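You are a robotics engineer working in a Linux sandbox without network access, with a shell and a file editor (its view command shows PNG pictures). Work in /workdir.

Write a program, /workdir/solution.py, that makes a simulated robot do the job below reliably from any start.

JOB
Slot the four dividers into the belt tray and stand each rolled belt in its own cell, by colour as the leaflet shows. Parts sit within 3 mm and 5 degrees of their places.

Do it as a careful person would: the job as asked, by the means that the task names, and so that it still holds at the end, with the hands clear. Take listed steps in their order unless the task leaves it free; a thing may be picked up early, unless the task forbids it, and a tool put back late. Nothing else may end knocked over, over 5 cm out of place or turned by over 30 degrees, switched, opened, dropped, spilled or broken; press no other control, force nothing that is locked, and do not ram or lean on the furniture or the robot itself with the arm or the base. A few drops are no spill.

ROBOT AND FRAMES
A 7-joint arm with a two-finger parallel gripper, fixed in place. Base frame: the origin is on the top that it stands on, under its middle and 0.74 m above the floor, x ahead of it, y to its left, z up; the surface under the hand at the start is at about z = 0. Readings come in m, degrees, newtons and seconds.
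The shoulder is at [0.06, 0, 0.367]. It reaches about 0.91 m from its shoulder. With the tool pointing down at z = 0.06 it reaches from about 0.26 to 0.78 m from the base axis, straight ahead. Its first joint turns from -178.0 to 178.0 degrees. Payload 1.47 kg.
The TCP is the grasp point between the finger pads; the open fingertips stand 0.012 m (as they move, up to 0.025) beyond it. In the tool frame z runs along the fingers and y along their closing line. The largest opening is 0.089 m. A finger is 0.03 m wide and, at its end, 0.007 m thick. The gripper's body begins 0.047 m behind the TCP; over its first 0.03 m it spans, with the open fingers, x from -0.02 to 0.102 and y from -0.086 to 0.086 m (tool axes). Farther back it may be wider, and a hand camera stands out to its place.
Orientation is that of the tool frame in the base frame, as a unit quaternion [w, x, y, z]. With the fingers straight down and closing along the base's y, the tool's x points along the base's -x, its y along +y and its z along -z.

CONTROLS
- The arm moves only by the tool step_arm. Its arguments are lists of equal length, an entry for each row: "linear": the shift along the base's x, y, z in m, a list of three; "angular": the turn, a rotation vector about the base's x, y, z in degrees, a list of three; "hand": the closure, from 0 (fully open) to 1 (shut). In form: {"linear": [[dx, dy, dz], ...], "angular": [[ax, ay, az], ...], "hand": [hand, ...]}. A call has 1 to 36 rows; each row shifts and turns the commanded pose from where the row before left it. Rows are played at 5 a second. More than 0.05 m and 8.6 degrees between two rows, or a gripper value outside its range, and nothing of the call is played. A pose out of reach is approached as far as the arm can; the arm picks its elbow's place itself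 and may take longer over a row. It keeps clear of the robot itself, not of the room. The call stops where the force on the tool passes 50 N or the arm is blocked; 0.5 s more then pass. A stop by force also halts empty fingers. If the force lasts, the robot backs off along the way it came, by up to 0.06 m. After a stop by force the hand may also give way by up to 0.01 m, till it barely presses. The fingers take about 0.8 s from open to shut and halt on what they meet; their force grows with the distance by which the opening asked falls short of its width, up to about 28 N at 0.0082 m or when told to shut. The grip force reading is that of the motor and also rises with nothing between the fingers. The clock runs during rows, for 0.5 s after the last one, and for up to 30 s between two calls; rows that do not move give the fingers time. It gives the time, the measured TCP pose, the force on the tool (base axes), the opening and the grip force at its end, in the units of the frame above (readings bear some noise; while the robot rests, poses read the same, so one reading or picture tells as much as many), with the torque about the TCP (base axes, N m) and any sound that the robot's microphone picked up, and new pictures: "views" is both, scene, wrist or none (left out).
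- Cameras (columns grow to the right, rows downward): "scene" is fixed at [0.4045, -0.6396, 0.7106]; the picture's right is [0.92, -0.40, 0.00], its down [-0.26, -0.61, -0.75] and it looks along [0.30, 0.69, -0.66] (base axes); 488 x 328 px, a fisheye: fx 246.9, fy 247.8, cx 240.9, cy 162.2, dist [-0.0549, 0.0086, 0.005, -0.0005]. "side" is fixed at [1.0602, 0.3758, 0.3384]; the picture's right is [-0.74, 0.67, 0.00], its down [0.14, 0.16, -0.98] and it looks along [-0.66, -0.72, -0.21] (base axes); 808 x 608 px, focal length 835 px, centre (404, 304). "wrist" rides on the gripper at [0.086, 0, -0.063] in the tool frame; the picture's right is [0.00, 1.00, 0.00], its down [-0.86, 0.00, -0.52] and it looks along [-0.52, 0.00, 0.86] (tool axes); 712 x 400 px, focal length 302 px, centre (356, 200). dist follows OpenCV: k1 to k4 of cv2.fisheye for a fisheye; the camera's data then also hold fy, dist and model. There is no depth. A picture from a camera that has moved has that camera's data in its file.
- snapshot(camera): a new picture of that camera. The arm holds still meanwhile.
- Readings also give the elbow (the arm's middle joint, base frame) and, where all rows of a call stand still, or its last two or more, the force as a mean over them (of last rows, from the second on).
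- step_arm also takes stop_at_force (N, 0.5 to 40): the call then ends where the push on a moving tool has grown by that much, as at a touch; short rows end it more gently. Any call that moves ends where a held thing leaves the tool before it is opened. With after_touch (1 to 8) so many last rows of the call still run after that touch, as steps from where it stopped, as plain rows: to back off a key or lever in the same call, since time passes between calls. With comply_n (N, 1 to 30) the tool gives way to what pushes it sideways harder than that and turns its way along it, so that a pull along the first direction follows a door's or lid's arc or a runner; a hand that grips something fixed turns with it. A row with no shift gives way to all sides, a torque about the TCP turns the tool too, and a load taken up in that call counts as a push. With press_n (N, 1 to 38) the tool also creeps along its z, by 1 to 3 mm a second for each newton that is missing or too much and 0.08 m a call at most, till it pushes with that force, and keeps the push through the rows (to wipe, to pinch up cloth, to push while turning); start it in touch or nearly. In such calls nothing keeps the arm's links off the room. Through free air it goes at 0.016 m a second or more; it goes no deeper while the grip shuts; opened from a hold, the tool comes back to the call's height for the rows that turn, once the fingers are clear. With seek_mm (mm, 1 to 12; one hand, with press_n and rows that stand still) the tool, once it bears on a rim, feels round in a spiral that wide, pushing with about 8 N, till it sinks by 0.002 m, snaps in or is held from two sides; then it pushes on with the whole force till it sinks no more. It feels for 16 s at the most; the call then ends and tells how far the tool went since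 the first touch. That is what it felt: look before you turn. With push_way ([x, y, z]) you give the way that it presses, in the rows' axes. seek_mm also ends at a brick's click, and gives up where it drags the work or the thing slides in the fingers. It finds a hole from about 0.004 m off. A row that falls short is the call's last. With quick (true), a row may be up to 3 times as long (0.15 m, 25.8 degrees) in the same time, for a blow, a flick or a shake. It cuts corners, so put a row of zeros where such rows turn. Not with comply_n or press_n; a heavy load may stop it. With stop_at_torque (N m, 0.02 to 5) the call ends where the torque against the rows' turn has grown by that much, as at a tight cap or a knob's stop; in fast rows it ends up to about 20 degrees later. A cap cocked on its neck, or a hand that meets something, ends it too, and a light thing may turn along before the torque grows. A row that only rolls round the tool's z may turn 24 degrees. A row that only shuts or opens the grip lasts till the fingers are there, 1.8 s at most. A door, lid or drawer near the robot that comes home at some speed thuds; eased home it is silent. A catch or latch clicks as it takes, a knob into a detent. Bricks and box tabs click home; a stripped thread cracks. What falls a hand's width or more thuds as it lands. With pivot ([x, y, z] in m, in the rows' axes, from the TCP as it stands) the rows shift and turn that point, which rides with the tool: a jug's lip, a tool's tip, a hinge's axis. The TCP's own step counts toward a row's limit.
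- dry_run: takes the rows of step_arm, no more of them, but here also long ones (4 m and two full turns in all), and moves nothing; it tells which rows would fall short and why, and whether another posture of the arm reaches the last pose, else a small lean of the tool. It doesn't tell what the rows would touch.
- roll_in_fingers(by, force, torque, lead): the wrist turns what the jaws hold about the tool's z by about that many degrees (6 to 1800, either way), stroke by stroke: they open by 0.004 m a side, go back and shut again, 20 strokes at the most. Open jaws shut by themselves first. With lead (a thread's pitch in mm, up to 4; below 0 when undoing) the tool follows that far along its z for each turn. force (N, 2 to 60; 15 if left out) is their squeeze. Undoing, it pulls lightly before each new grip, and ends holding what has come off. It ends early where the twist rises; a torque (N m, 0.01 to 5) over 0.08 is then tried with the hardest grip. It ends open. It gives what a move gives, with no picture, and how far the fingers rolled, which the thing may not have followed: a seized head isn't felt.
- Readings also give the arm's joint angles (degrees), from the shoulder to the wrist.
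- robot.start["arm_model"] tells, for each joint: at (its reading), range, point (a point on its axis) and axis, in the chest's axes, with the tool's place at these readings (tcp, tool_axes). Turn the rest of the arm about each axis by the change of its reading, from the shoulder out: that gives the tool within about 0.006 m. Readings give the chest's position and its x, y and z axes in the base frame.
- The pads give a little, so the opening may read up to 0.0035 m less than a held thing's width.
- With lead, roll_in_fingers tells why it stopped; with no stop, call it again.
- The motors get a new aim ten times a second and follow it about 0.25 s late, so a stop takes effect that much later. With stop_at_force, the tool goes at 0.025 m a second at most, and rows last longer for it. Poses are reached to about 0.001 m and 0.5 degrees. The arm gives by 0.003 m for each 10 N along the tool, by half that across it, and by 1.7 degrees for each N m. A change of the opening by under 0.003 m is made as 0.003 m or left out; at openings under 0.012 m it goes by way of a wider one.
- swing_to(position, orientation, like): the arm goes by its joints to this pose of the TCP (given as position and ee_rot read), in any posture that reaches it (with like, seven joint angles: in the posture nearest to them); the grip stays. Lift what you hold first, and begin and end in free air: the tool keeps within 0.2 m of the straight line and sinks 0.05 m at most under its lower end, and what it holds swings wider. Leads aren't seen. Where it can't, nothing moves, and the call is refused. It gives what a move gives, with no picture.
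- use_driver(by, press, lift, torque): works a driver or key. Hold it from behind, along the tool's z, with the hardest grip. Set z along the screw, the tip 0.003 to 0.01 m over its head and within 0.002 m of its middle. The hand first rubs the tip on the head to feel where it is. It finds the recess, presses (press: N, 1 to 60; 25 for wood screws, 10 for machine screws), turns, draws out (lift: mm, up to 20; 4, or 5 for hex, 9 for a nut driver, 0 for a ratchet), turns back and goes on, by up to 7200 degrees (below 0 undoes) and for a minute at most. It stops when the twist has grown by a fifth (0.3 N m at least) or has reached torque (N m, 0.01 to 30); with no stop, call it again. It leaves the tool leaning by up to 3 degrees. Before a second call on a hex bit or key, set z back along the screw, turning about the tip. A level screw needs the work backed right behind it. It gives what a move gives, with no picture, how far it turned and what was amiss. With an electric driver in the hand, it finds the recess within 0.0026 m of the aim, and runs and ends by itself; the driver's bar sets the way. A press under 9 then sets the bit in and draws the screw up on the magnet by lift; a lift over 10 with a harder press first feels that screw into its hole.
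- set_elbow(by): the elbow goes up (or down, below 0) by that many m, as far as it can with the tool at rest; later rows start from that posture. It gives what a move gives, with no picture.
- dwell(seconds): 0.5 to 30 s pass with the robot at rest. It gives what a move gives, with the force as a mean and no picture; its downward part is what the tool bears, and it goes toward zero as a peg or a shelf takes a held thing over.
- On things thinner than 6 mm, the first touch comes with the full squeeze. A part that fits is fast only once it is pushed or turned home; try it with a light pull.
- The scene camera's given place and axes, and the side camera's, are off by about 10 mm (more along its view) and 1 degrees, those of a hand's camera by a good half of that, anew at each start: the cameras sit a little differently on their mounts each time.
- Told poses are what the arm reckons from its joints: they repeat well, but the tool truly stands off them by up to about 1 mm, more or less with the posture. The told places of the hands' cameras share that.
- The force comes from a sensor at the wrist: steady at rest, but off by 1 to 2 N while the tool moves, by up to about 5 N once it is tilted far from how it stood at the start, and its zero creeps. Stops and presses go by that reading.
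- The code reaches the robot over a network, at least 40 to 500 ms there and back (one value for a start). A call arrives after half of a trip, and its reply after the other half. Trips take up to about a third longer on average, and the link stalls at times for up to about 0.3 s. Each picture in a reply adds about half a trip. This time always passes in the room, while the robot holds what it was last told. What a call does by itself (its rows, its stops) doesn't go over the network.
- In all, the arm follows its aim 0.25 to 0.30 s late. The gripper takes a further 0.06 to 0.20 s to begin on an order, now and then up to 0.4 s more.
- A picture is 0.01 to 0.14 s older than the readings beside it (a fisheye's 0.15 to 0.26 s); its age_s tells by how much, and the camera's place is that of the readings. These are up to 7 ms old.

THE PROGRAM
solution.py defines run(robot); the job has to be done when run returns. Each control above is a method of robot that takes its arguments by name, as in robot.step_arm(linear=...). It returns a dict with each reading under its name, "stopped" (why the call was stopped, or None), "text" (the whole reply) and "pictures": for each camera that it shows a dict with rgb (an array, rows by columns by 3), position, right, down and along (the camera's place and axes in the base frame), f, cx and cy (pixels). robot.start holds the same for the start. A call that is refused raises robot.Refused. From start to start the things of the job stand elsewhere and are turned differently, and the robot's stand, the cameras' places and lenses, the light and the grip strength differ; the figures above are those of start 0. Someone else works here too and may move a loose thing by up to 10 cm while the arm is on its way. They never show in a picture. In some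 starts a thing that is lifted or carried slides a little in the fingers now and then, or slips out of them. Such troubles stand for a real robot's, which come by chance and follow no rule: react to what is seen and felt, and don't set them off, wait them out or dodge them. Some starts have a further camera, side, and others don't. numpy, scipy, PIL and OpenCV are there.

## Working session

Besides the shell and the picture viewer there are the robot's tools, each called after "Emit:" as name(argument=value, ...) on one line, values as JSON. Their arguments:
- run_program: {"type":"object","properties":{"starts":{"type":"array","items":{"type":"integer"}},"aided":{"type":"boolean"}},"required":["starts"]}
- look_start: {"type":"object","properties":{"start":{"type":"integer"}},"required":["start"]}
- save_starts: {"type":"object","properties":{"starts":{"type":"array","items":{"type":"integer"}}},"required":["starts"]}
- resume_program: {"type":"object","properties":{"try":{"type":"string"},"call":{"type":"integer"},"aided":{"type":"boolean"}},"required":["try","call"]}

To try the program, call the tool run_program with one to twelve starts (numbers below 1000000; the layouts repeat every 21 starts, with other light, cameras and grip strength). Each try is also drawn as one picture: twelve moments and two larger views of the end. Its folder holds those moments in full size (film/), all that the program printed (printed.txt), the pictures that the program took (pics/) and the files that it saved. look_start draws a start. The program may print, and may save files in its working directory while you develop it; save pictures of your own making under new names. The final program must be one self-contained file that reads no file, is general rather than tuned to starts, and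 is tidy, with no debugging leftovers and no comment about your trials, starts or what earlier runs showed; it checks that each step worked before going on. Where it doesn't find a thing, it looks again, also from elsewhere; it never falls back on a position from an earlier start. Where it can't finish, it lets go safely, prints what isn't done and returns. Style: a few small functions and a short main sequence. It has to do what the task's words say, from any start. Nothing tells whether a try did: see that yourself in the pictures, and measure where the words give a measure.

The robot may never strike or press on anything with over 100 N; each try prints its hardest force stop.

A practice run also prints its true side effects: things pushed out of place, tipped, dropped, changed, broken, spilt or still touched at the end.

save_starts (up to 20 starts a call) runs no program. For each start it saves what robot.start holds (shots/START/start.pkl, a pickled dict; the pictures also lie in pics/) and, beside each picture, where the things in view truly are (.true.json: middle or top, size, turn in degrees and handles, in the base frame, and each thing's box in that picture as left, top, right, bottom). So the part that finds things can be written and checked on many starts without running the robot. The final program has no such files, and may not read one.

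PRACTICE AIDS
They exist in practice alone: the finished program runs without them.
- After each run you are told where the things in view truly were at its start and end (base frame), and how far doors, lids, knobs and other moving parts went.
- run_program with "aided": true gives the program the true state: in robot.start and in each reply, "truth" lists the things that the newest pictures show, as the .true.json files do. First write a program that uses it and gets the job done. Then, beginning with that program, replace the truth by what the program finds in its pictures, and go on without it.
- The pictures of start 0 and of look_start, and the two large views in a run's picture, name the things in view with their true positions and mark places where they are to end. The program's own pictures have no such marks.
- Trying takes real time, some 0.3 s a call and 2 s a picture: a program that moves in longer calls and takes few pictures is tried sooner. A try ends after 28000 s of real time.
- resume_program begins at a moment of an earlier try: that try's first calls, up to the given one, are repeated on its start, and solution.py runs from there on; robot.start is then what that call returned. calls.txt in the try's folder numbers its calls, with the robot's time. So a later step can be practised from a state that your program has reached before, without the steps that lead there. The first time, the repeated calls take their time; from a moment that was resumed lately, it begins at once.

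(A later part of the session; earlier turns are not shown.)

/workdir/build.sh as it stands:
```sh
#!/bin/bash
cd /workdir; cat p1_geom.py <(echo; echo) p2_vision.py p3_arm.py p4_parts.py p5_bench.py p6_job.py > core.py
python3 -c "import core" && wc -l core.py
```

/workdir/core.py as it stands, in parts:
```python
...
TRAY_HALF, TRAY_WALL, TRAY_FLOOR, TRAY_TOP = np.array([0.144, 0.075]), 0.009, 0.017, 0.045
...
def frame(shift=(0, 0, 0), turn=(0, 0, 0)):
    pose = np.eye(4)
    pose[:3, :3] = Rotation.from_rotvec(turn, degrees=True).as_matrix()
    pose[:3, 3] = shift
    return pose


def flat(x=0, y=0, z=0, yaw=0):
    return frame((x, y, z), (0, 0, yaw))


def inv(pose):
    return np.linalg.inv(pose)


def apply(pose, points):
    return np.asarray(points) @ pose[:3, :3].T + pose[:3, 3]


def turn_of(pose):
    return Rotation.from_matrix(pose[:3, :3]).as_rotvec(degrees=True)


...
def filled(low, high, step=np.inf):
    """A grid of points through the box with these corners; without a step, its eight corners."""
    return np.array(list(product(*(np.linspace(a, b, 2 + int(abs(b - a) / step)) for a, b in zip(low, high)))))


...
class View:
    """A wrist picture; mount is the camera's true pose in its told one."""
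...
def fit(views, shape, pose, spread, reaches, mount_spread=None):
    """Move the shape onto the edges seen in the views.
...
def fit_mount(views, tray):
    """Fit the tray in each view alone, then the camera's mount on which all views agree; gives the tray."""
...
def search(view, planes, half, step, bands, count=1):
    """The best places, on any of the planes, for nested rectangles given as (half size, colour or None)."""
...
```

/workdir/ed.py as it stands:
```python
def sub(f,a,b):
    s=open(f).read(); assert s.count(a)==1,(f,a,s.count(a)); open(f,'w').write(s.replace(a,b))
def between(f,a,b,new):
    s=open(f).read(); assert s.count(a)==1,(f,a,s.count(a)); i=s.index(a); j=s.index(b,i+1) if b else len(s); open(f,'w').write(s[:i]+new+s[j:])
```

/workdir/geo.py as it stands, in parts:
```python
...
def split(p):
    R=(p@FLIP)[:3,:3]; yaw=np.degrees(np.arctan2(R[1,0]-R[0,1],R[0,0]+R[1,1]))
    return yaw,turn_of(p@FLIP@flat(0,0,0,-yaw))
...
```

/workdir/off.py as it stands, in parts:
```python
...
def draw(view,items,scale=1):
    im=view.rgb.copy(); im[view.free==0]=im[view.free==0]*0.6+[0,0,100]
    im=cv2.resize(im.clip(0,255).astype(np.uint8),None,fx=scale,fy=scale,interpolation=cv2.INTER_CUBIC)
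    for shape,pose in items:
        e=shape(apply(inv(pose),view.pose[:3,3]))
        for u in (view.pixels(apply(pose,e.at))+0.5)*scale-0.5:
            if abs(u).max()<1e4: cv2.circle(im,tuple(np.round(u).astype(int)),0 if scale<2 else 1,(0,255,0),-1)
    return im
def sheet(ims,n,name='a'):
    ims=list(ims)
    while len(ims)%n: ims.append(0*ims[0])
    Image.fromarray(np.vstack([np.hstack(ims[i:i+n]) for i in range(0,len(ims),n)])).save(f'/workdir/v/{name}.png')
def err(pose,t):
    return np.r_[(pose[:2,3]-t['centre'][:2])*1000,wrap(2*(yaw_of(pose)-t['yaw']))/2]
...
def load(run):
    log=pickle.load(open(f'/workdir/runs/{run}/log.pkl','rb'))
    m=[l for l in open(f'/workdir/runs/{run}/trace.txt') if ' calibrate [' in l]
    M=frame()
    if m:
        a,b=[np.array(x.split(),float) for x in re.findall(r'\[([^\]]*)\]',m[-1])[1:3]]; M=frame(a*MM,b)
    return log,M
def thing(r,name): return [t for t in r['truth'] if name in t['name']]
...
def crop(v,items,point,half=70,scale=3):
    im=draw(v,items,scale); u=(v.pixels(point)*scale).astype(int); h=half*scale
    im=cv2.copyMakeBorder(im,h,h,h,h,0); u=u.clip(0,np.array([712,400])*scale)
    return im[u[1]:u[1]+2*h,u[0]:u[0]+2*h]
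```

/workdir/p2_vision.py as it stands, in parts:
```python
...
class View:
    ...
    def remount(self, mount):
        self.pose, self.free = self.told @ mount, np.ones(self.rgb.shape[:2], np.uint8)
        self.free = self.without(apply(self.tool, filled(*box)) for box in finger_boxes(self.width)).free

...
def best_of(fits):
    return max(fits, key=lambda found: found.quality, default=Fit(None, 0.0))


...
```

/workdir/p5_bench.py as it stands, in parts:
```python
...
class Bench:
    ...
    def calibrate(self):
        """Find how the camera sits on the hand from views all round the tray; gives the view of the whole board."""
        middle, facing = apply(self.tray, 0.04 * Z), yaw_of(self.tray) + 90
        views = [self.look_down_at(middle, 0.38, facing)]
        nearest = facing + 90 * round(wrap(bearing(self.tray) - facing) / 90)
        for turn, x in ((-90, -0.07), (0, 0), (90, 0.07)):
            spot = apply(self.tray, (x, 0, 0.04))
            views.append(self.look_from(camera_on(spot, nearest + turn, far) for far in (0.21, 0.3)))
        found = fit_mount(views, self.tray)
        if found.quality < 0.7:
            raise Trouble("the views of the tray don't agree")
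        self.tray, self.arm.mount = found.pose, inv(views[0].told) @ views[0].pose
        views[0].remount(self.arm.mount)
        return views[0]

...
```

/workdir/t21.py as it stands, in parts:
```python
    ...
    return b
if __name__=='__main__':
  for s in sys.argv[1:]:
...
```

Emit:
run_program(starts=[300,301,302,303,304,305,306,307,308,309,310,311], aided=true)

```text
start 300: the program ran to its end; ended at 109 s after 54 calls; force stops 0; side effects: none; picture: runs/018_start300/film.png
truly, at the start (base frame, m): long divider middle [0.395, 0.37, 0.025], turned -90.0 degrees; short divider middle [0.345, 0.56, 0.025], turned 0.0 degrees; short divider middle [0.345, 0.61, 0.025], turned 0.0 degrees; short divider middle [0.345, 0.66, 0.025], turned 0.0 degrees; purple belt roll middle [0.288, 0.165, 0.029], turned -150.0 degrees; brown belt roll middle [0.208, 0.654, 0.029], turned -125.0 degrees; red belt roll middle [0.379, 0.151, 0.029], turned 11.0 degrees; yellow belt roll middle [0.198, 0.131, 0.029], turned -173.0 degrees; blue belt roll middle [0.203, 0.569, 0.029], turned -138.0 degrees; green belt roll middle [0.288, 0.079, 0.029], turned -130.0 degrees; white belt roll middle [0.378, 0.059, 0.029], turned 89.0 degrees; leaflet middle [0.535, 0.37, 0.133], turned -90.0 degrees; belt tray middle [0.255, 0.37, 0.028], turned -90.0 degrees; belt board middle [0.29, 0.37, 0.01], turned -90.0 degrees
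truly, at the end (base frame, m): long divider middle [0.365, 0.368, 0.014], turned -90.0 degrees; short divider middle [0.345, 0.56, 0.025], turned 0.0 degrees; short divider middle [0.345, 0.61, 0.025], turned 0.0 degrees; short divider middle [0.345, 0.66, 0.025], turned 0.0 degrees; purple belt roll middle [0.288, 0.165, 0.029], turned -150.0 degrees; brown belt roll middle [0.208, 0.654, 0.029], turned -125.0 degrees; red belt roll middle [0.379, 0.151, 0.029], turned 11.0 degrees; yellow belt roll middle [0.198, 0.131, 0.029], turned -173.0 degrees; blue belt roll middle [0.203, 0.569, 0.029], turned -138.0 degrees; green belt roll middle [0.288, 0.079, 0.029], turned -130.0 degrees; white belt roll middle [0.378, 0.059, 0.029], turned 89.0 degrees; belt tray middle [0.255, 0.37, 0.028], turned -90.0 degrees; belt board middle [0.29, 0.37, 0.01], turned -90.0 degrees; leaflet middle [0.535, 0.37, 0.133], turned -90.0 degrees
dev stop Stop

start 301: the program ran to its end; ended at 351 s after 203 calls; force stops 0; side effects: none; picture: runs/018_start301/film.png
truly, at the start (base frame, m): long divider middle [0.395, 0.32, 0.025], turned -90.0 degrees; short divider middle [0.345, 0.51, 0.025], turned 0.0 degrees; short divider middle [0.345, 0.56, 0.025], turned 0.0 degrees; short divider middle [0.345, 0.61, 0.025], turned 0.0 degrees; purple belt roll middle [0.288, 0.115, 0.029], turned -150.0 degrees; brown belt roll middle [0.184, 0.623, 0.029], turned 148.0 degrees; red belt roll middle [0.378, 0.12, 0.029], turned -156.0 degrees; yellow belt roll middle [0.198, 0.081, 0.029], turned -173.0 degrees; blue belt roll middle [0.169, 0.516, 0.029], turned 31.0 degrees; green belt roll middle [0.277, 0.03, 0.029], turned -76.0 degrees; white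 belt roll middle [0.378, 0.035, 0.029], turned -168.0 degrees; leaflet middle [0.535, 0.32, 0.133], turned -90.0 degrees; belt tray middle [0.255, 0.32, 0.028], turned -90.0 degrees; belt board middle [0.29, 0.32, 0.01], turned -90.0 degrees
truly, at the end (base frame, m): long divider middle [0.256, 0.319, 0.031], turned -90.0 degrees; short divider middle [0.347, 0.51, 0.025], turned 1.0 degrees; short divider middle [0.348, 0.562, 0.025], turned 0.0 degrees; short divider middle [0.303, 0.483, 0.014], turned -6.0 degrees; purple belt roll middle [0.288, 0.115, 0.029], turned -150.0 degrees; brown belt roll middle [0.184, 0.623, 0.029], turned 148.0 degrees; red belt roll middle [0.378, 0.12, 0.029], turned -156.0 degrees; yellow belt roll middle [0.198, 0.081, 0.029], turned -173.0 degrees; blue belt roll middle [0.169, 0.516, 0.029], turned 31.0 degrees; green belt roll middle [0.277, 0.03, 0.029], turned -76.0 degrees; white belt roll middle [0.378, 0.035, 0.029], turned -168.0 degrees; belt tray middle [0.255, 0.32, 0.028], turned -90.0 degrees; belt board middle [0.29, 0.32, 0.01], turned -90.0 degrees; leaflet middle [0.535, 0.32, 0.133], turned -90.0 degrees
Going on, as the views of the tray don't agree.

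start 302: the program ran to its end; ended at 245 s after 156 calls; force stops 0; side effects: none; picture: runs/018_start302/film.png
truly, at the start (base frame, m): long divider middle [0.395, 0.42, 0.025], turned -90.0 degrees; short divider middle [0.345, 0.61, 0.025], turned 0.0 degrees; short divider middle [0.345, 0.66, 0.025], turned 0.0 degrees; short divider middle [0.345, 0.71, 0.025], turned 0.0 degrees; purple belt roll middle [0.288, 0.215, 0.029], turned -150.0 degrees; brown belt roll middle [0.147, 0.68, 0.029], turned -93.0 degrees; red belt roll middle [0.389, 0.208, 0.029], turned -122.0 degrees; yellow belt roll middle [0.198, 0.181, 0.029], turned -173.0 degrees; blue belt roll middle [0.135, 0.607, 0.026], turned 19.0 degrees; green belt roll middle [0.225, 0.101, 0.029], turned -72.0 degrees; white belt roll middle [0.306, 0.135, 0.029], turned -20.0 degrees; belt tray middle [0.255, 0.42, 0.028], turned -90.0 degrees; belt board middle [0.29, 0.42, 0.01], turned -90.0 degrees
truly, at the end (base frame, m): long divider middle [0.255, 0.42, 0.031], turned -90.0 degrees; short divider middle [0.291, 0.542, 0.048], turned 1.0 degrees; short divider middle [0.278, 0.579, 0.014], turned 0.0 degrees; short divider middle [0.242, 0.433, 0.048], turned 7.0 degrees; purple belt roll middle [0.288, 0.215, 0.029], turned -150.0 degrees; brown belt roll middle [0.147, 0.68, 0.029], turned -93.0 degrees; red belt roll middle [0.389, 0.208, 0.029], turned -122.0 degrees; yellow belt roll middle [0.198, 0.181, 0.029], turned -173.0 degrees; blue belt roll middle [0.135, 0.607, 0.026], turned 19.0 degrees; green belt roll middle [0.225, 0.101, 0.029], turned -72.0 degrees; white belt roll middle [0.306, 0.135, 0.029], turned -20.0 degrees; belt tray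 middle [0.255, 0.42, 0.028], turned -90.0 degrees; belt board middle [0.29, 0.42, 0.01], turned -90.0 degrees; leaflet middle [0.535, 0.42, 0.133], turned -90.0 degrees

start 303: the program ran to its end; ended at 109 s after 52 calls; force stops 0; side effects: none; picture: runs/018_start303/film.png
truly, at the start (base frame, m): long divider middle [0.576, 0.018, 0.025], turned -135.0 degrees; short divider middle [0.675, 0.188, 0.025], turned -45.0 degrees; short divider middle [0.711, 0.223, 0.025], turned -45.0 degrees; short divider middle [0.746, 0.258, 0.025], turned -45.0 degrees; purple belt roll middle [0.357, -0.03, 0.029], turned 29.0 degrees; brown belt roll middle [0.638, 0.371, 0.029], turned 6.0 degrees; red belt roll middle [0.423, -0.112, 0.029], turned 159.0 degrees; yellow belt roll middle [0.268, -0.012, 0.029], turned 142.0 degrees; blue belt roll middle [0.581, 0.295, 0.029], turned 177.0 degrees; green belt roll middle [0.234, -0.09, 0.029], turned -64.0 degrees; white belt roll middle [0.363, -0.171, 0.029], turned 148.0 degrees; belt tray middle [0.477, 0.117, 0.028], turned -135.0 degrees; belt board middle [0.502, 0.092, 0.01], turned -135.0 degrees; leaflet middle [0.675, -0.081, 0.133], turned -135.0 degrees
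truly, at the end (base frame, m): long divider middle [0.574, 0.019, 0.025], turned -135.0 degrees; short divider middle [0.675, 0.188, 0.025], turned -45.0 degrees; short divider middle [0.711, 0.223, 0.025], turned -45.0 degrees; short divider middle [0.746, 0.258, 0.025], turned -45.0 degrees; purple belt roll middle [0.357, -0.03, 0.029], turned 29.0 degrees; brown belt roll middle [0.638, 0.371, 0.029], turned 6.0 degrees; red belt roll middle [0.423, -0.112, 0.029], turned 159.0 degrees; yellow belt roll middle [0.268, -0.012, 0.029], turned 142.0 degrees; blue belt roll middle [0.581, 0.295, 0.029], turned 177.0 degrees; green belt roll middle [0.234, -0.09, 0.029], turned -64.0 degrees; white belt roll middle [0.363, -0.171, 0.029], turned 148.0 degrees; belt board middle [0.502, 0.092, 0.01], turned -135.0 degrees; belt tray middle [0.477, 0.117, 0.028], turned -135.0 degrees; leaflet middle [0.675, -0.081, 0.133], turned -135.0 degrees
dev stop Stop

start 304: the program ran to its end; ended at 101 s after 57 calls; force stops 0; side effects: none; picture: runs/018_start304/film.png
truly, at the start (base frame, m): long divider middle [0.395, 0.42, 0.025], turned -90.0 degrees; short divider middle [0.345, 0.61, 0.025], turned 0.0 degrees; short divider middle [0.345, 0.66, 0.025], turned 0.0 degrees; short divider middle [0.345, 0.71, 0.025], turned 0.0 degrees; purple belt roll middle [0.288, 0.215, 0.029], turned -150.0 degrees; brown belt roll middle [0.208, 0.704, 0.029], turned -125.0 degrees; red belt roll middle [0.378, 0.22, 0.029], turned -156.0 degrees; yellow belt roll middle [0.198, 0.181, 0.029], turned -173.0 degrees; blue belt roll middle [0.18, 0.623, 0.029], turned 156.0 degrees; green belt roll middle [0.302, 0.122, 0.029], turned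 -158.0 degrees; white belt roll middle [0.389, 0.115, 0.029], turned -113.0 degrees; leaflet middle [0.543, 0.376, 0.133], turned -89.0 degrees
truly, at the end (base frame, m): long divider middle [0.395, 0.42, 0.025], turned -90.0 degrees; short divider middle [0.345, 0.61, 0.025], turned 0.0 degrees; short divider middle [0.345, 0.66, 0.025], turned 0.0 degrees; short divider middle [0.345, 0.71, 0.025], turned 0.0 degrees; purple belt roll middle [0.288, 0.215, 0.029], turned -150.0 degrees; brown belt roll middle [0.208, 0.704, 0.029], turned -125.0 degrees; red belt roll middle [0.378, 0.22, 0.029], turned -156.0 degrees; yellow belt roll middle [0.198, 0.181, 0.029], turned -173.0 degrees; blue belt roll middle [0.18, 0.623, 0.029], turned 156.0 degrees; green belt roll middle [0.302, 0.122, 0.029], turned -158.0 degrees; white belt roll middle [0.389, 0.115, 0.029], turned -113.0 degrees; belt tray middle [0.255, 0.42, 0.028], turned -90.0 degrees; belt board middle [0.29, 0.42, 0.01], turned -90.0 degrees; leaflet middle [0.543, 0.376, 0.133], turned -89.0 degrees
Going on, as the views of the tray don't agree.
Going on, as the views of the tray don't agree.
Stopped, as the views of the tray don't agree. Not done: long divider, left short divider, middle short divider, right short divider, belts.

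start 305: the program ran to its end; ended at 266 s after 158 calls; force stops 0; side effects: none; picture: runs/018_start305/film.png
truly, at the start (base frame, m): long divider middle [0.42, -0.395, 0.025], turned 180.0 degrees; short divider middle [0.61, -0.345, 0.025], turned -90.0 degrees; short divider middle [0.66, -0.345, 0.025], turned -90.0 degrees; short divider middle [0.71, -0.345, 0.025], turned -90.0 degrees; purple belt roll middle [0.215, -0.288, 0.029], turned 120.0 degrees; brown belt roll middle [0.733, -0.208, 0.029], turned -66.0 degrees; red belt roll middle [0.22, -0.378, 0.029], turned 114.0 degrees; yellow belt roll middle [0.181, -0.198, 0.029], turned 97.0 degrees; blue belt roll middle [0.619, -0.203, 0.029], turned 132.0 degrees; green belt roll middle [0.129, -0.288, 0.029], turned 140.0 degrees; white belt roll middle [0.114, -0.403, 0.029], turned 123.0 degrees; belt tray middle [0.42, -0.255, 0.028], turned 180.0 degrees; belt board middle [0.42, -0.29, 0.01], turned 180.0 degrees; leaflet middle [0.42, -0.535, 0.133], turned 180.0 degrees
truly, at the end (base frame, m): long divider middle [0.42, -0.255, 0.031], turned -180.0 degrees; short divider middle [0.538, -0.317, 0.048], turned -157.0 degrees; short divider middle [0.48, -0.281, 0.05], turned -90.0 degrees; short divider middle [0.632, -0.318, 0.018], turned -90.0 degrees; purple belt roll middle [0.215, -0.288, 0.029], turned 120.0 degrees; brown belt roll middle [0.733, -0.208, 0.029], turned -66.0 degrees; red belt roll middle [0.22, -0.378, 0.029], turned 114.0 degrees; yellow belt roll middle [0.181, -0.198, 0.029], turned 97.0 degrees; blue belt roll middle [0.619, -0.203, 0.029], turned 132.0 degrees; green belt roll middle [0.129, -0.288, 0.029], turned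 140.0 degrees; white belt roll middle [0.114, -0.403, 0.029], turned 123.0 degrees; belt tray middle [0.42, -0.255, 0.028], turned -180.0 degrees; belt board middle [0.42, -0.29, 0.01], turned 180.0 degrees; leaflet middle [0.42, -0.535, 0.133], turned 180.0 degrees
dev stop Stop

start 306: the program ran to its end; ended at 99 s after 50 calls; force stops 0; side effects: none; picture: runs/018_start306/film.png
truly, at the start (base frame, m): long divider middle [0.42, -0.395, 0.025], turned 180.0 degrees; short divider middle [0.61, -0.345, 0.025], turned -90.0 degrees; short divider middle [0.66, -0.345, 0.025], turned -90.0 degrees; short divider middle [0.71, -0.345, 0.025], turned -90.0 degrees; purple belt roll middle [0.215, -0.288, 0.029], turned 120.0 degrees; brown belt roll middle [0.707, -0.131, 0.025], turned -21.0 degrees; red belt roll middle [0.213, -0.37, 0.029], turned 171.0 degrees; yellow belt roll middle [0.181, -0.198, 0.029], turned 97.0 degrees; blue belt roll middle [0.652, -0.22, 0.029], turned 18.0 degrees; green belt roll middle [0.114, -0.274, 0.029], turned -112.0 degrees; white belt roll middle [0.135, -0.378, 0.029], turned 102.0 degrees; leaflet middle [0.42, -0.535, 0.133], turned 180.0 degrees; belt tray middle [0.42, -0.255, 0.028], turned 180.0 degrees; belt board middle [0.42, -0.29, 0.01], turned 180.0 degrees
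truly, at the end (base frame, m): long divider middle [0.42, -0.393, 0.025], turned 180.0 degrees; short divider middle [0.61, -0.345, 0.025], turned -90.0 degrees; short divider middle [0.66, -0.345, 0.025], turned -90.0 degrees; short divider middle [0.71, -0.345, 0.025], turned -90.0 degrees; purple belt roll middle [0.215, -0.288, 0.029], turned 120.0 degrees; brown belt roll middle [0.707, -0.131, 0.025], turned -21.0 degrees; red belt roll middle [0.213, -0.37, 0.029], turned 171.0 degrees; yellow belt roll middle [0.181, -0.198, 0.029], turned 97.0 degrees; blue belt roll middle [0.652, -0.22, 0.029], turned 18.0 degrees; green belt roll middle [0.114, -0.274, 0.029], turned -112.0 degrees; white belt roll middle [0.135, -0.378, 0.029], turned 102.0 degrees; belt board middle [0.42, -0.29, 0.01], turned 180.0 degrees; belt tray middle [0.42, -0.255, 0.028], turned 180.0 degrees; leaflet middle [0.42, -0.535, 0.133], turned 180.0 degrees
dev stop Stop

start 307: the program ran to its end; ended at 255 s after 160 calls; force stops 0; side effects: none; picture: runs/018_start307/film.png
truly, at the start (base frame, m): long divider middle [0.395, 0.42, 0.025], turned -90.0 degrees; short divider middle [0.345, 0.61, 0.025], turned 0.0 degrees; short divider middle [0.345, 0.66, 0.025], turned 0.0 degrees; short divider middle [0.345, 0.71, 0.025], turned 0.0 degrees; purple belt roll middle [0.273, 0.23, 0.029], turned -8.0 degrees; brown belt roll middle [0.163, 0.726, 0.029], turned -113.0 degrees; red belt roll middle [0.379, 0.231, 0.029], turned 41.0 degrees; yellow belt roll middle [0.198, 0.181, 0.029], turned -173.0 degrees; blue belt roll middle [0.174, 0.616, 0.029], turned 61.0 degrees; green belt roll middle [0.228, 0.105, 0.029], turned -70.0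 degrees; white belt roll middle [0.324, 0.103, 0.029], turned 27.0 degrees; leaflet middle [0.535, 0.42, 0.133], turned -90.0 degrees; belt board middle [0.29, 0.42, 0.01], turned -90.0 degrees; belt tray middle [0.255, 0.42, 0.028], turned -90.0 degrees
truly, at the end (base frame, m): long divider middle [0.255, 0.421, 0.031], turned -90.0 degrees; short divider middle [0.277, 0.534, 0.048], turned -6.0 degrees; short divider middle [0.307, 0.575, 0.023], turned 0.0 degrees; short divider middle [0.26, 0.483, 0.054], turned -7.0 degrees; purple belt roll middle [0.273, 0.23, 0.029], turned -8.0 degrees; brown belt roll middle [0.163, 0.726, 0.029], turned -113.0 degrees; red belt roll middle [0.379, 0.232, 0.029], turned 41.0 degrees; yellow belt roll middle [0.198, 0.181, 0.029], turned -173.0 degrees; blue belt roll middle [0.174, 0.616, 0.029], turned 61.0 degrees; green belt roll middle [0.228, 0.105, 0.029], turned -70.0 degrees; white belt roll middle [0.324, 0.103, 0.029], turned 27.0 degrees; belt tray middle [0.255, 0.42, 0.028], turned -90.0 degrees; belt board middle [0.29, 0.42, 0.01], turned -90.0 degrees; leaflet middle [0.535, 0.42, 0.133], turned -90.0 degrees
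dev stop Stop

start 308: the program ran to its end; ended at 225 s after 119 calls; force stops 0; side effects: none; picture: runs/018_start308/film.png
truly, at the start (base frame, m): long divider middle [0.395, 0.37, 0.025], turned -90.0 degrees; short divider middle [0.345, 0.56, 0.025], turned 0.0 degrees; short divider middle [0.345, 0.61, 0.025], turned 0.0 degrees; short divider middle [0.345, 0.66, 0.025], turned 0.0 degrees; purple belt roll middle [0.288, 0.165, 0.029], turned -150.0 degrees; brown belt roll middle [0.208, 0.654, 0.029], turned -125.0 degrees; red belt roll middle [0.378, 0.17, 0.029], turned -156.0 degrees; yellow belt roll middle [0.198, 0.131, 0.029], turned -173.0 degrees; blue belt roll middle [0.175, 0.575, 0.029], turned -173.0 degrees; green belt roll middle [0.288, 0.079, 0.029], turned -130.0 degrees; white belt roll middle [0.412, 0.095, 0.029], turned 89.0 degrees; belt tray middle [0.255, 0.37, 0.028], turned -90.0 degrees; belt board middle [0.29, 0.37, 0.01], turned -90.0 degrees
truly, at the end (base frame, m): long divider middle [0.255, 0.369, 0.031], turned -90.0 degrees; short divider middle [0.297, 0.526, 0.025], turned -1.0 degrees; short divider middle [0.25, 0.432, 0.048], turned 3.0 degrees; short divider middle [0.345, 0.66, 0.025], turned 0.0 degrees; purple belt roll middle [0.288, 0.165, 0.029], turned -150.0 degrees; brown belt roll middle [0.208, 0.654, 0.029], turned -125.0 degrees; red belt roll middle [0.378, 0.17, 0.029], turned -156.0 degrees; yellow belt roll middle [0.198, 0.131, 0.029], turned -173.0 degrees; blue belt roll middle [0.175, 0.575, 0.029], turned -173.0 degrees; green belt roll middle [0.288, 0.079, 0.029], turned -130.0 degrees; white belt roll middle [0.412, 0.095, 0.029], turned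 89.0 degrees; belt tray middle [0.255, 0.37, 0.028], turned -90.0 degrees; belt board middle [0.29, 0.37, 0.01], turned -90.0 degrees; leaflet middle [0.535, 0.37, 0.133], turned -90.0 degrees
dev stop Stop

start 309: the program ran to its end; ended at 700 s after 366 calls; force stops 0; side effects: none; picture: runs/018_start309/film.png
truly, at the start (base frame, m): long divider middle [0.395, 0.42, 0.025], turned -90.0 degrees; short divider middle [0.345, 0.61, 0.025], turned 0.0 degrees; short divider middle [0.345, 0.66, 0.025], turned 0.0 degrees; short divider middle [0.345, 0.71, 0.025], turned 0.0 degrees; purple belt roll middle [0.288, 0.215, 0.029], turned -150.0 degrees; brown belt roll middle [0.189, 0.694, 0.029], turned 92.0 degrees; red belt roll middle [0.369, 0.234, 0.029], turned -170.0 degrees; yellow belt roll middle [0.198, 0.181, 0.029], turned -173.0 degrees; blue belt roll middle [0.147, 0.616, 0.029], turned -79.0 degrees; green belt roll middle [0.288, 0.129, 0.029], turned -130.0 degrees; white belt roll middle [0.388, 0.106, 0.029], turned -176.0 degrees; leaflet middle [0.542, 0.37, 0.133], turned -92.0 degrees; belt tray middle [0.255, 0.42, 0.028], turned -90.0 degrees; belt board middle [0.29, 0.42, 0.01], turned -90.0 degrees
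truly, at the end (base frame, m): long divider middle [0.255, 0.421, 0.031], turned -90.0 degrees; short divider middle [0.255, 0.49, 0.031], turned 0.0 degrees; short divider middle [0.255, 0.421, 0.031], turned 0.0 degrees; short divider middle [0.255, 0.352, 0.031], turned 0.0 degrees; purple belt roll middle [0.297, 0.215, 0.029], turned -142.0 degrees; brown belt roll middle [0.21, 0.611, 0.029], turned 136.0 degrees; red belt roll middle [0.374, 0.234, 0.029], turned -167.0 degrees; yellow belt roll middle [0.235, 0.226, 0.029], turned -161.0 degrees; blue belt roll middle [0.102, 0.626, 0.024], turned -88.0 degrees; green belt roll middle [0.22, 0.455, 0.035], turned -152.0 degrees; white belt roll middle [0.361, 0.156, 0.029], turned -166.0 degrees; belt tray middle [0.255, 0.42, 0.028], turned -90.0 degrees; belt board middle [0.29, 0.42, 0.01], turned -90.0 degrees

start 310: the program ran to its end; ended at 610 s after 374 calls; force stops 0; side effects: none; picture: runs/018_start310/film.png
truly, at the start (base frame, m): long divider middle [0.395, 0.42, 0.025], turned -90.0 degrees; short divider middle [0.345, 0.61, 0.025], turned 0.0 degrees; short divider middle [0.345, 0.66, 0.025], turned 0.0 degrees; short divider middle [0.345, 0.71, 0.025], turned 0.0 degrees; purple belt roll middle [0.288, 0.215, 0.029], turned -150.0 degrees; brown belt roll middle [0.151, 0.713, 0.029], turned 69.0 degrees; red belt roll middle [0.378, 0.22, 0.029], turned -156.0 degrees; yellow belt roll middle [0.198, 0.181, 0.029], turned -173.0 degrees; blue belt roll middle [0.203, 0.619, 0.029], turned -138.0 degrees; green belt roll middle [0.255, 0.103, 0.029], turned -10.0 degrees; white belt roll middle [0.378, 0.135, 0.029], turned -168.0 degrees; belt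 tray middle [0.255, 0.42, 0.028], turned -90.0 degrees; belt board middle [0.29, 0.42, 0.01], turned -90.0 degrees; leaflet middle [0.537, 0.371, 0.133], turned -91.0 degrees
truly, at the end (base frame, m): long divider middle [0.255, 0.421, 0.031], turned -90.0 degrees; short divider middle [0.256, 0.49, 0.031], turned 0.0 degrees; short divider middle [0.255, 0.421, 0.031], turned 0.0 degrees; short divider middle [0.255, 0.351, 0.031], turned 0.0 degrees; purple belt roll middle [0.291, 0.456, 0.041], turned 125.0 degrees; brown belt roll middle [-0.066, 0.578, 0.024], turned -166.0 degrees; red belt roll middle [0.373, 0.269, 0.036], turned -90.0 degrees; yellow belt roll middle [0.259, 0.206, 0.029], turned 145.0 degrees; blue belt roll middle [0.211, 0.635, 0.029], turned 135.0 degrees; green belt roll middle [-0.01, 0.273, 0.023], turned 173.0 degrees; white belt roll middle [0.302, 0.245, 0.029], turned -152.0 degrees; belt tray middle [0.255, 0.42, 0.028], turned -90.0 degrees; belt board middle [0.29, 0.42, 0.01], turned -90.0 degrees; leaflet middle [0.537, 0.371, 0.133], turned -91.0 degrees

start 311: the program ran to its end; ended at 92 s after 56 calls; force stops 0; side effects: none; picture: runs/018_start311/film.png
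truly, at the start (base frame, m): long divider middle [0.395, 0.37, 0.025], turned -90.0 degrees; short divider middle [0.345, 0.56, 0.025], turned 0.0 degrees; short divider middle [0.345, 0.61, 0.025], turned 0.0 degrees; short divider middle [0.345, 0.66, 0.025], turned 0.0 degrees; purple belt roll middle [0.289, 0.182, 0.029], turned -2.0 degrees; brown belt roll middle [0.168, 0.676, 0.029], turned -71.0 degrees; red belt roll middle [0.381, 0.15, 0.029], turned 175.0 degrees; yellow belt roll middle [0.198, 0.131, 0.029], turned -173.0 degrees; blue belt roll middle [0.21, 0.56, 0.029], turned 77.0 degrees; green belt roll middle [0.277, 0.111, 0.029], turned -14.0 degrees; white belt roll middle [0.388, 0.056, 0.029], turned 21.0 degrees; leaflet middle [0.543, 0.384, 0.133], turned -88.0 degrees
truly, at the end (base frame, m): long divider middle [0.395, 0.37, 0.025], turned -90.0 degrees; short divider middle [0.345, 0.56, 0.025], turned 0.0 degrees; short divider middle [0.345, 0.61, 0.025], turned 0.0 degrees; short divider middle [0.345, 0.66, 0.025], turned 0.0 degrees; purple belt roll middle [0.289, 0.182, 0.029], turned -2.0 degrees; brown belt roll middle [0.168, 0.676, 0.029], turned -71.0 degrees; red belt roll middle [0.381, 0.15, 0.029], turned 175.0 degrees; yellow belt roll middle [0.198, 0.131, 0.029], turned -173.0 degrees; blue belt roll middle [0.21, 0.56, 0.029], turned 77.0 degrees; green belt roll middle [0.277, 0.111, 0.029], turned -14.0 degrees; white belt roll middle [0.388, 0.056, 0.029], turned 21.0 degrees; belt tray middle [0.255, 0.37, 0.028], turned -90.0 degrees; belt board middle [0.29, 0.37, 0.01], turned -90.0 degrees; leaflet middle [0.543, 0.384, 0.133], turned -88.0 degrees
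Going on, as the views of the tray don't agree.
Going on, as the views of the tray don't agree.
Stopped, as the views of the tray don't agree. Not done: long divider, left short divider, middle short divider, right short divider, belts.
```

```bash
cd /workdir; : > extra.txt; head -12 runs/018_start304/trace.txt | cut -c1-150; head -8 runs/018_start311/trace.txt | cut -c1-150;  head -8 runs/018_start301/trace.txt | cut -c1-150
cat > t30.py <<'E'
from off import *
ims=[]
for s in (304,311):
    log,M=load(f'018_start{s}')
    rs=[r for n,k,r in log[1:] if r.get('pictures')][:5]
    t=[thing(r,'tray') for r in rs if thing(r,'tray')][0][0]; T=flat(*t['centre'][:2],0,t['yaw'])
    vs=[View(r,frame()) for r in rs[1:5]]
    ims+=[cv2.resize(draw(v,[(tray_edges,T)],2),None,fx=.35,fy=.35,interpolation=cv2.INTER_AREA) for v in vs]
    f=fit_mount(vs,T); m=inv(vs[0].told)@vs[0].pose; print(s,f.quality,m[:3,3]*1000,turn_of(m),rs[0]['pictures']['wrist']['f'],[round(fit([v],tray_edges,f.pose,(.1,.1,0,0,0,.1),(2,)).quality,2) for v in vs])
sheet(ims,3)
E
python3 t30.py
```

```text
  1     4s   unwind [11.4, -23.3, 0.2, 136.6, 0.0, 41.8, 0.2]
  3     8s   unwind [55.1, -23.4, 1.3, 136.8, 1.1, 41.7, -0.9]
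  4    10s find_tray [247.8 419.5 0.0 y-90.0 t0.0]
 20    34s   TROUBLE in calibrate : the views of the tray don't agree
 22    41s   unwind [63.9, -23.2, 1.7, 136.5, 1.3, 41.9, -1.1]
 23    42s find_tray [247.8 418.2 0.0 y-90.0 t0.0]
 38    65s   TROUBLE in calibrate : the views of the tray don't agree
 40    72s   unwind [63.9, -23.4, 1.7, 136.9, 1.4, 41.5, -1.1]
 41    74s find_tray [248.0 418.1 0.0 y-90.0 t0.0]
 56    97s   TROUBLE in calibrate : the views of the tray don't agree
 57   101s cpu 12
  1     4s   unwind [8.8, -23.3, 0.2, 136.7, 0.1, 41.7, 0.0]
  3     8s   unwind [52.5, -23.3, 1.3, 136.6, 1.0, 41.8, -0.9]
  4    10s find_tray [257.2 365.7 0.0 y-90.8 t0.0]
 19    30s   TROUBLE in calibrate : the views of the tray don't agree
 21    38s   unwind [60.1, -23.2, 1.6, 136.6, 0.7, 41.9, -0.5]
 22    39s find_tray [257.6 365.6 0.0 y-90.7 t0.0]
 37    60s   TROUBLE in calibrate : the views of the tray don't agree
 39    67s   unwind [59.7, -23.6, 1.8, 137.0, 1.0, 41.4, -0.7]
  1     4s   unwind [43.4, -23.6, 1.3, 137.1, 0.9, 41.2, -0.7]
  2     5s find_tray [247.4 314.4 0.0 y-90.2 t0.0]
 17    27s   TROUBLE in calibrate : the views of the tray don't agree
 19    34s   unwind [57.6, -23.2, 1.5, 136.6, 0.8, 41.8, -0.7]
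 20    35s find_tray [248.9 313.0 0.0 y-90.0 t0.0]
 35    58s calibrate [254.9 318.8 0.0 y-89.4 t0.0] [ 3.7  -1.59  7.15] [ 1.07 -0.03 -0.49]
 39    66s leaflet [2.6 34.9 0.0 y0.2 t0.0] ['pur', 'bro', 'red', 'yel', 'whi', 'gre', 'blu']
 39    66s scan lon[  0 140] lef[-190   90] mid[-289   90] rig[-239   90] pur[206  36] bro[-298  -68] red[201 127] yel[241 -54] whi[287 127] gre[289  
304 0.6507189346830681 [-0.87 -5.73 15.39] [ 0.25  1.02 -0.54] 302.2 [0.81, 0.72, 0.49, 0.58]
311 0.49149221586329767 [-0.18  3.28 -6.3 ] [-0.22 -1.22  2.15] 302.2 [0.63, 0.49, 0.47, 0.38]
```

View /workdir/v/a.png

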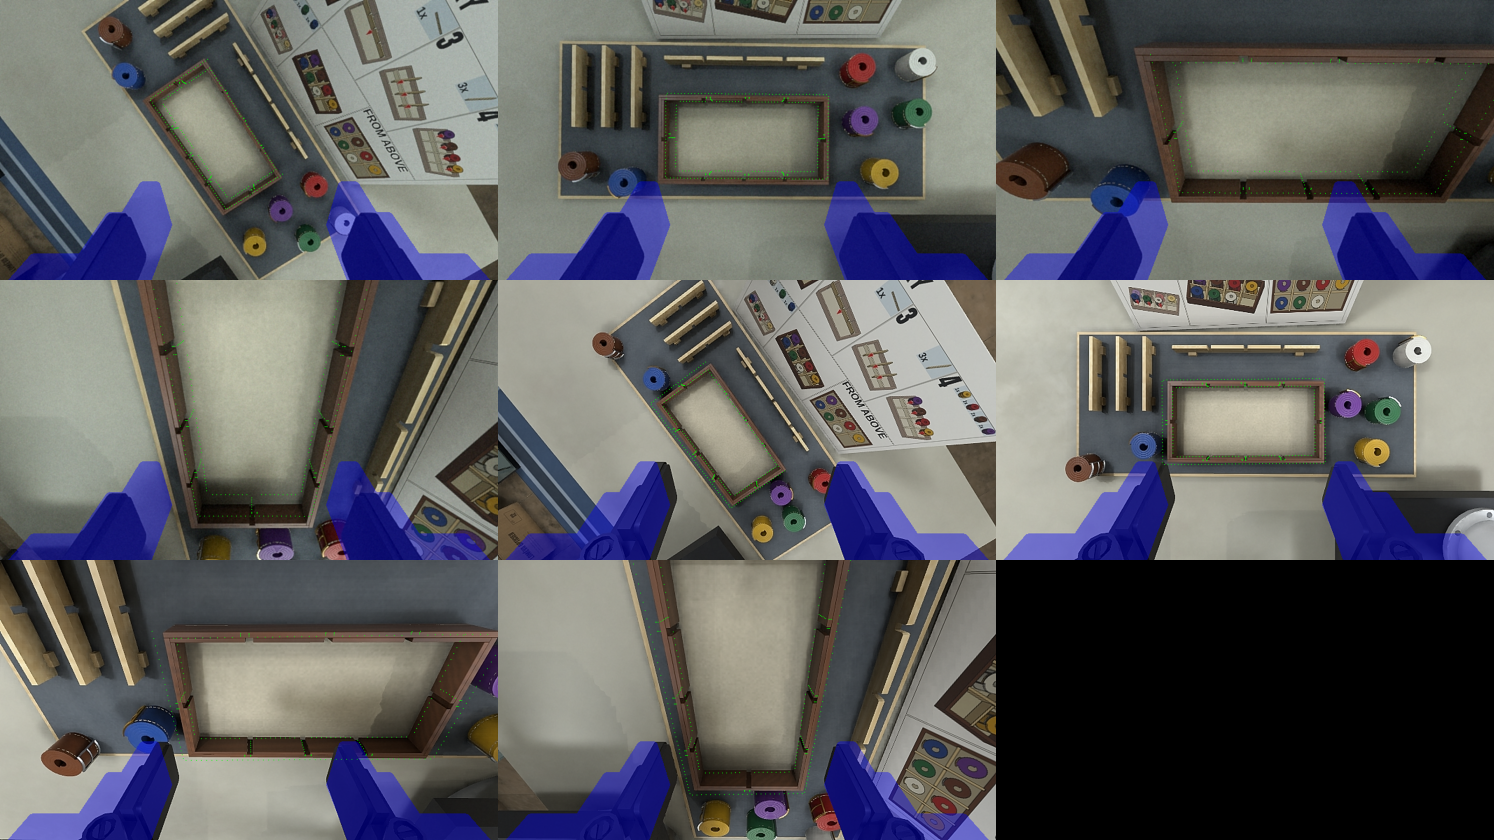

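```bash
cd /workdir; cat > mkcal.py <<'E'
from off import *
out=[]; seen=set()
for d in sorted(glob.glob('runs/01[2-8]_*/log.pkl'),reverse=True):
    run=d.split('/')[1]; s=run.split('start')[1]
    if s in seen: continue
    tr=open(f'runs/{run}/trace.txt').read()
    m=re.search(r'(\d+) +\d+s find_tray \[(\S+) (\S+) \S+ y(\S+)',tr)
    if not m: continue
    log=pickle.load(open(d,'rb'))
    rs=[r for n,k,r in log[int(m[1])+1:] if r.get('pictures')][:4]
    if len(rs)<4: continue
    seen.add(s); t=[thing(r,'tray') for r in rs if 'truth' in r and thing(r,'tray')]
    out.append((run,[{k:r[k] for k in ('position','gripper_width','pictures')} for r in rs],flat(float(m[2])/1000,float(m[3])/1000,0,float(m[4])),t[0][0] if t else None))
pickle.dump(out,open('calset.pkl','wb')); print(len(out))
E
python3 mkcal.py
cat > t31.py <<'E'
from off import *
from multiprocessing import Pool
S=pickle.load(open('calset.pkl','rb'))
def one(c):
    run,rs,T,t=c; vs=[View(r,frame()) for r in rs]; t0=time.process_time(); f=fit_mount(vs,T); m=inv(vs[0].told)@vs[0].pose
    return run,f.quality,np.r_[m[:3,3]*1000,turn_of(m)],err(f.pose,t) if t else np.zeros(3),time.process_time()-t0
cv2.setNumThreads(1)
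if len(sys.argv)>1: S=[c for c in S if c[0].split('start')[1] in sys.argv[1:]]
R=Pool(2).map(one,S)
q=np.array([r[1] for r in R]); m=np.array([r[2] for r in R]); e=np.array([r[3] for r in R])
print('n',len(R),'q sorted',np.sort(q)[:8],'med %.2f'%np.median(q),'cpu %.1f'%np.mean([r[4] for r in R])); print('mount mean',m[q>.7].mean(0),'std',m[q>.7].std(0),'max',abs(m[q>.7]).max(0)); print('err max',abs(e[q>.7]).max(0))
for r in R:
    if r[1]<0.8 or len(R)<8: print(r[0],'%.2f'%r[1],r[2],r[3])
E
time OMP_NUM_THREADS=1 python3 t31.py
```

```text
53
n 53 q sorted [0.41 0.5  0.52 0.67 0.68 0.86 0.86 0.86] med 0.90 cpu 1.8
mount mean [-0.33  0.18  0.79  0.01 -0.04 -0.05] std [3.44 3.05 6.68 0.39 0.31 0.31] max [ 8.46  6.83 14.02  1.27  0.71  1.  ]
err max [1.19 1.06 0.31]
018_start311 0.67 [  0.29   0.52 -12.81  -0.03  -0.29  -0.79] [-1.44 -2.18  0.05]
018_start304 0.41 [-1.3  -8.02  5.81 -0.17  1.67 -0.24] [-1.82 -1.74  0.73]
018_start301 0.52 [-0.27 -4.78  4.49  0.63  0.81 -0.22] [ 0.23 -2.39  0.13]
015_start125 0.50 [-8.43  4.17 18.09  1.01  1.68 -1.49] [0. 0. 0.]
012_start11 0.68 [ 3.33  1.23 -8.66  0.43 -0.36  0.29] [-2.63  2.22  0.09]
real	0m52.620s
user	1m38.311s
sys	0m0.352s
```

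```bash
cd /workdir; python3 - <<'E'
from ed import *
between('p2_vision.py','def fit_mount','# ---------------------------------------------------------------- searching','''def fit_mount(views, tray):
    """Fit the tray in each view alone, then the camera's mount on which all views agree; gives the tray."""
    corners = filled((*-TRAY_HALF, TRAY_FLOOR), (*TRAY_HALF, TRAY_TOP))

    def poses(p):
        return frame(p[:3] * (0.004, 0.004, 0.008), p[3:6] * 0.5), tray @ flat(p[6] * 0.02, p[7] * 0.02, 0, p[8])

    def misses(p):
        mount, placed = poses(p)
        return np.r_[p, np.ravel([apply(view.told @ mount @ pose, corners) - apply(placed, corners)
                                  for view, pose in zip(views, seen)]) / 0.002]

    placed = tray
    for span, step in (((0.024, 0.024, 0.012), 0.0121), ((0.007, 0.007, 0.007), 0.0071)):
        shifts = filled(np.negative(span), span, step)
        seen = [inv(view.pose) @ best_of(fit([view], tray_edges, placed @ frame(shift), (8, 8, 8, 1, 1, 2), (12, 8, 5, 3, 2))
                                         for shift in shifts).pose for view in views]
        mount, placed = poses(least_squares(misses, np.zeros(9), loss="soft_l1").x)
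        for view in views:
            view.remount(mount)
    return fit(views, tray_edges, placed, (3, 3, 0, 0, 0, 1), (9, 5, 3, 2, 2), (3, 3, 3, 0.6, 0.6, 0.6))


''')
E
./build.sh; time OMP_NUM_THREADS=1 python3 t31.py
```

```text
1214 core.py
n 53 q sorted [0.86 0.86 0.86 0.86 0.87 0.87 0.87 0.87] med 0.90 cpu 6.1
mount mean [-0.2  -0.02  1.14  0.05 -0.05 -0.06] std [3.39 3.04 7.73 0.4  0.32 0.31] max [ 8.48  6.83 19.9   1.24  0.72  0.96]
err max [1.2  1.08 0.29]
real	2m51.593s
user	5m23.939s
sys	0m0.324s
```

```bash
cd /workdir; python3 - <<'E'
from ed import *
sub('p2_vision.py','((0.024, 0.024, 0.012), 0.0121)','((0.024, 0.024, 0.018), 0.0121)')
sub('p5_bench.py','if found.quality < 0.7:','if found.quality < 0.75:')
E
./build.sh
cat > t32.py <<'E'
from off import *
cases=[]
for d in sorted(glob.glob('runs/018_*/cases.pkl')):
    for c in pickle.load(open(d,'rb')): c['run']=d.split('/')[1][-3:]; cases.append(c)
if __name__=='__main__':
    ims=[]
    for i,c in enumerate(cases):
        v=View(c['views'][1] if len(c['views'])>1 else c['first'],c['mount']); v.free[:]=1
        im=cv2.resize(crop(v,[],np.array(c['truth']['centre']),125,1),(200,200),interpolation=cv2.INTER_AREA)
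        cv2.putText(im,f"{i} {c['run']} n{len(c['views'])} t{c['truth']['tilt']:.0f}",(2,14),0,.5,(255,255,0),1); ims.append(im)
    sheet(ims,7)
E
python3 t32.py
```

```text
1214 core.py
```

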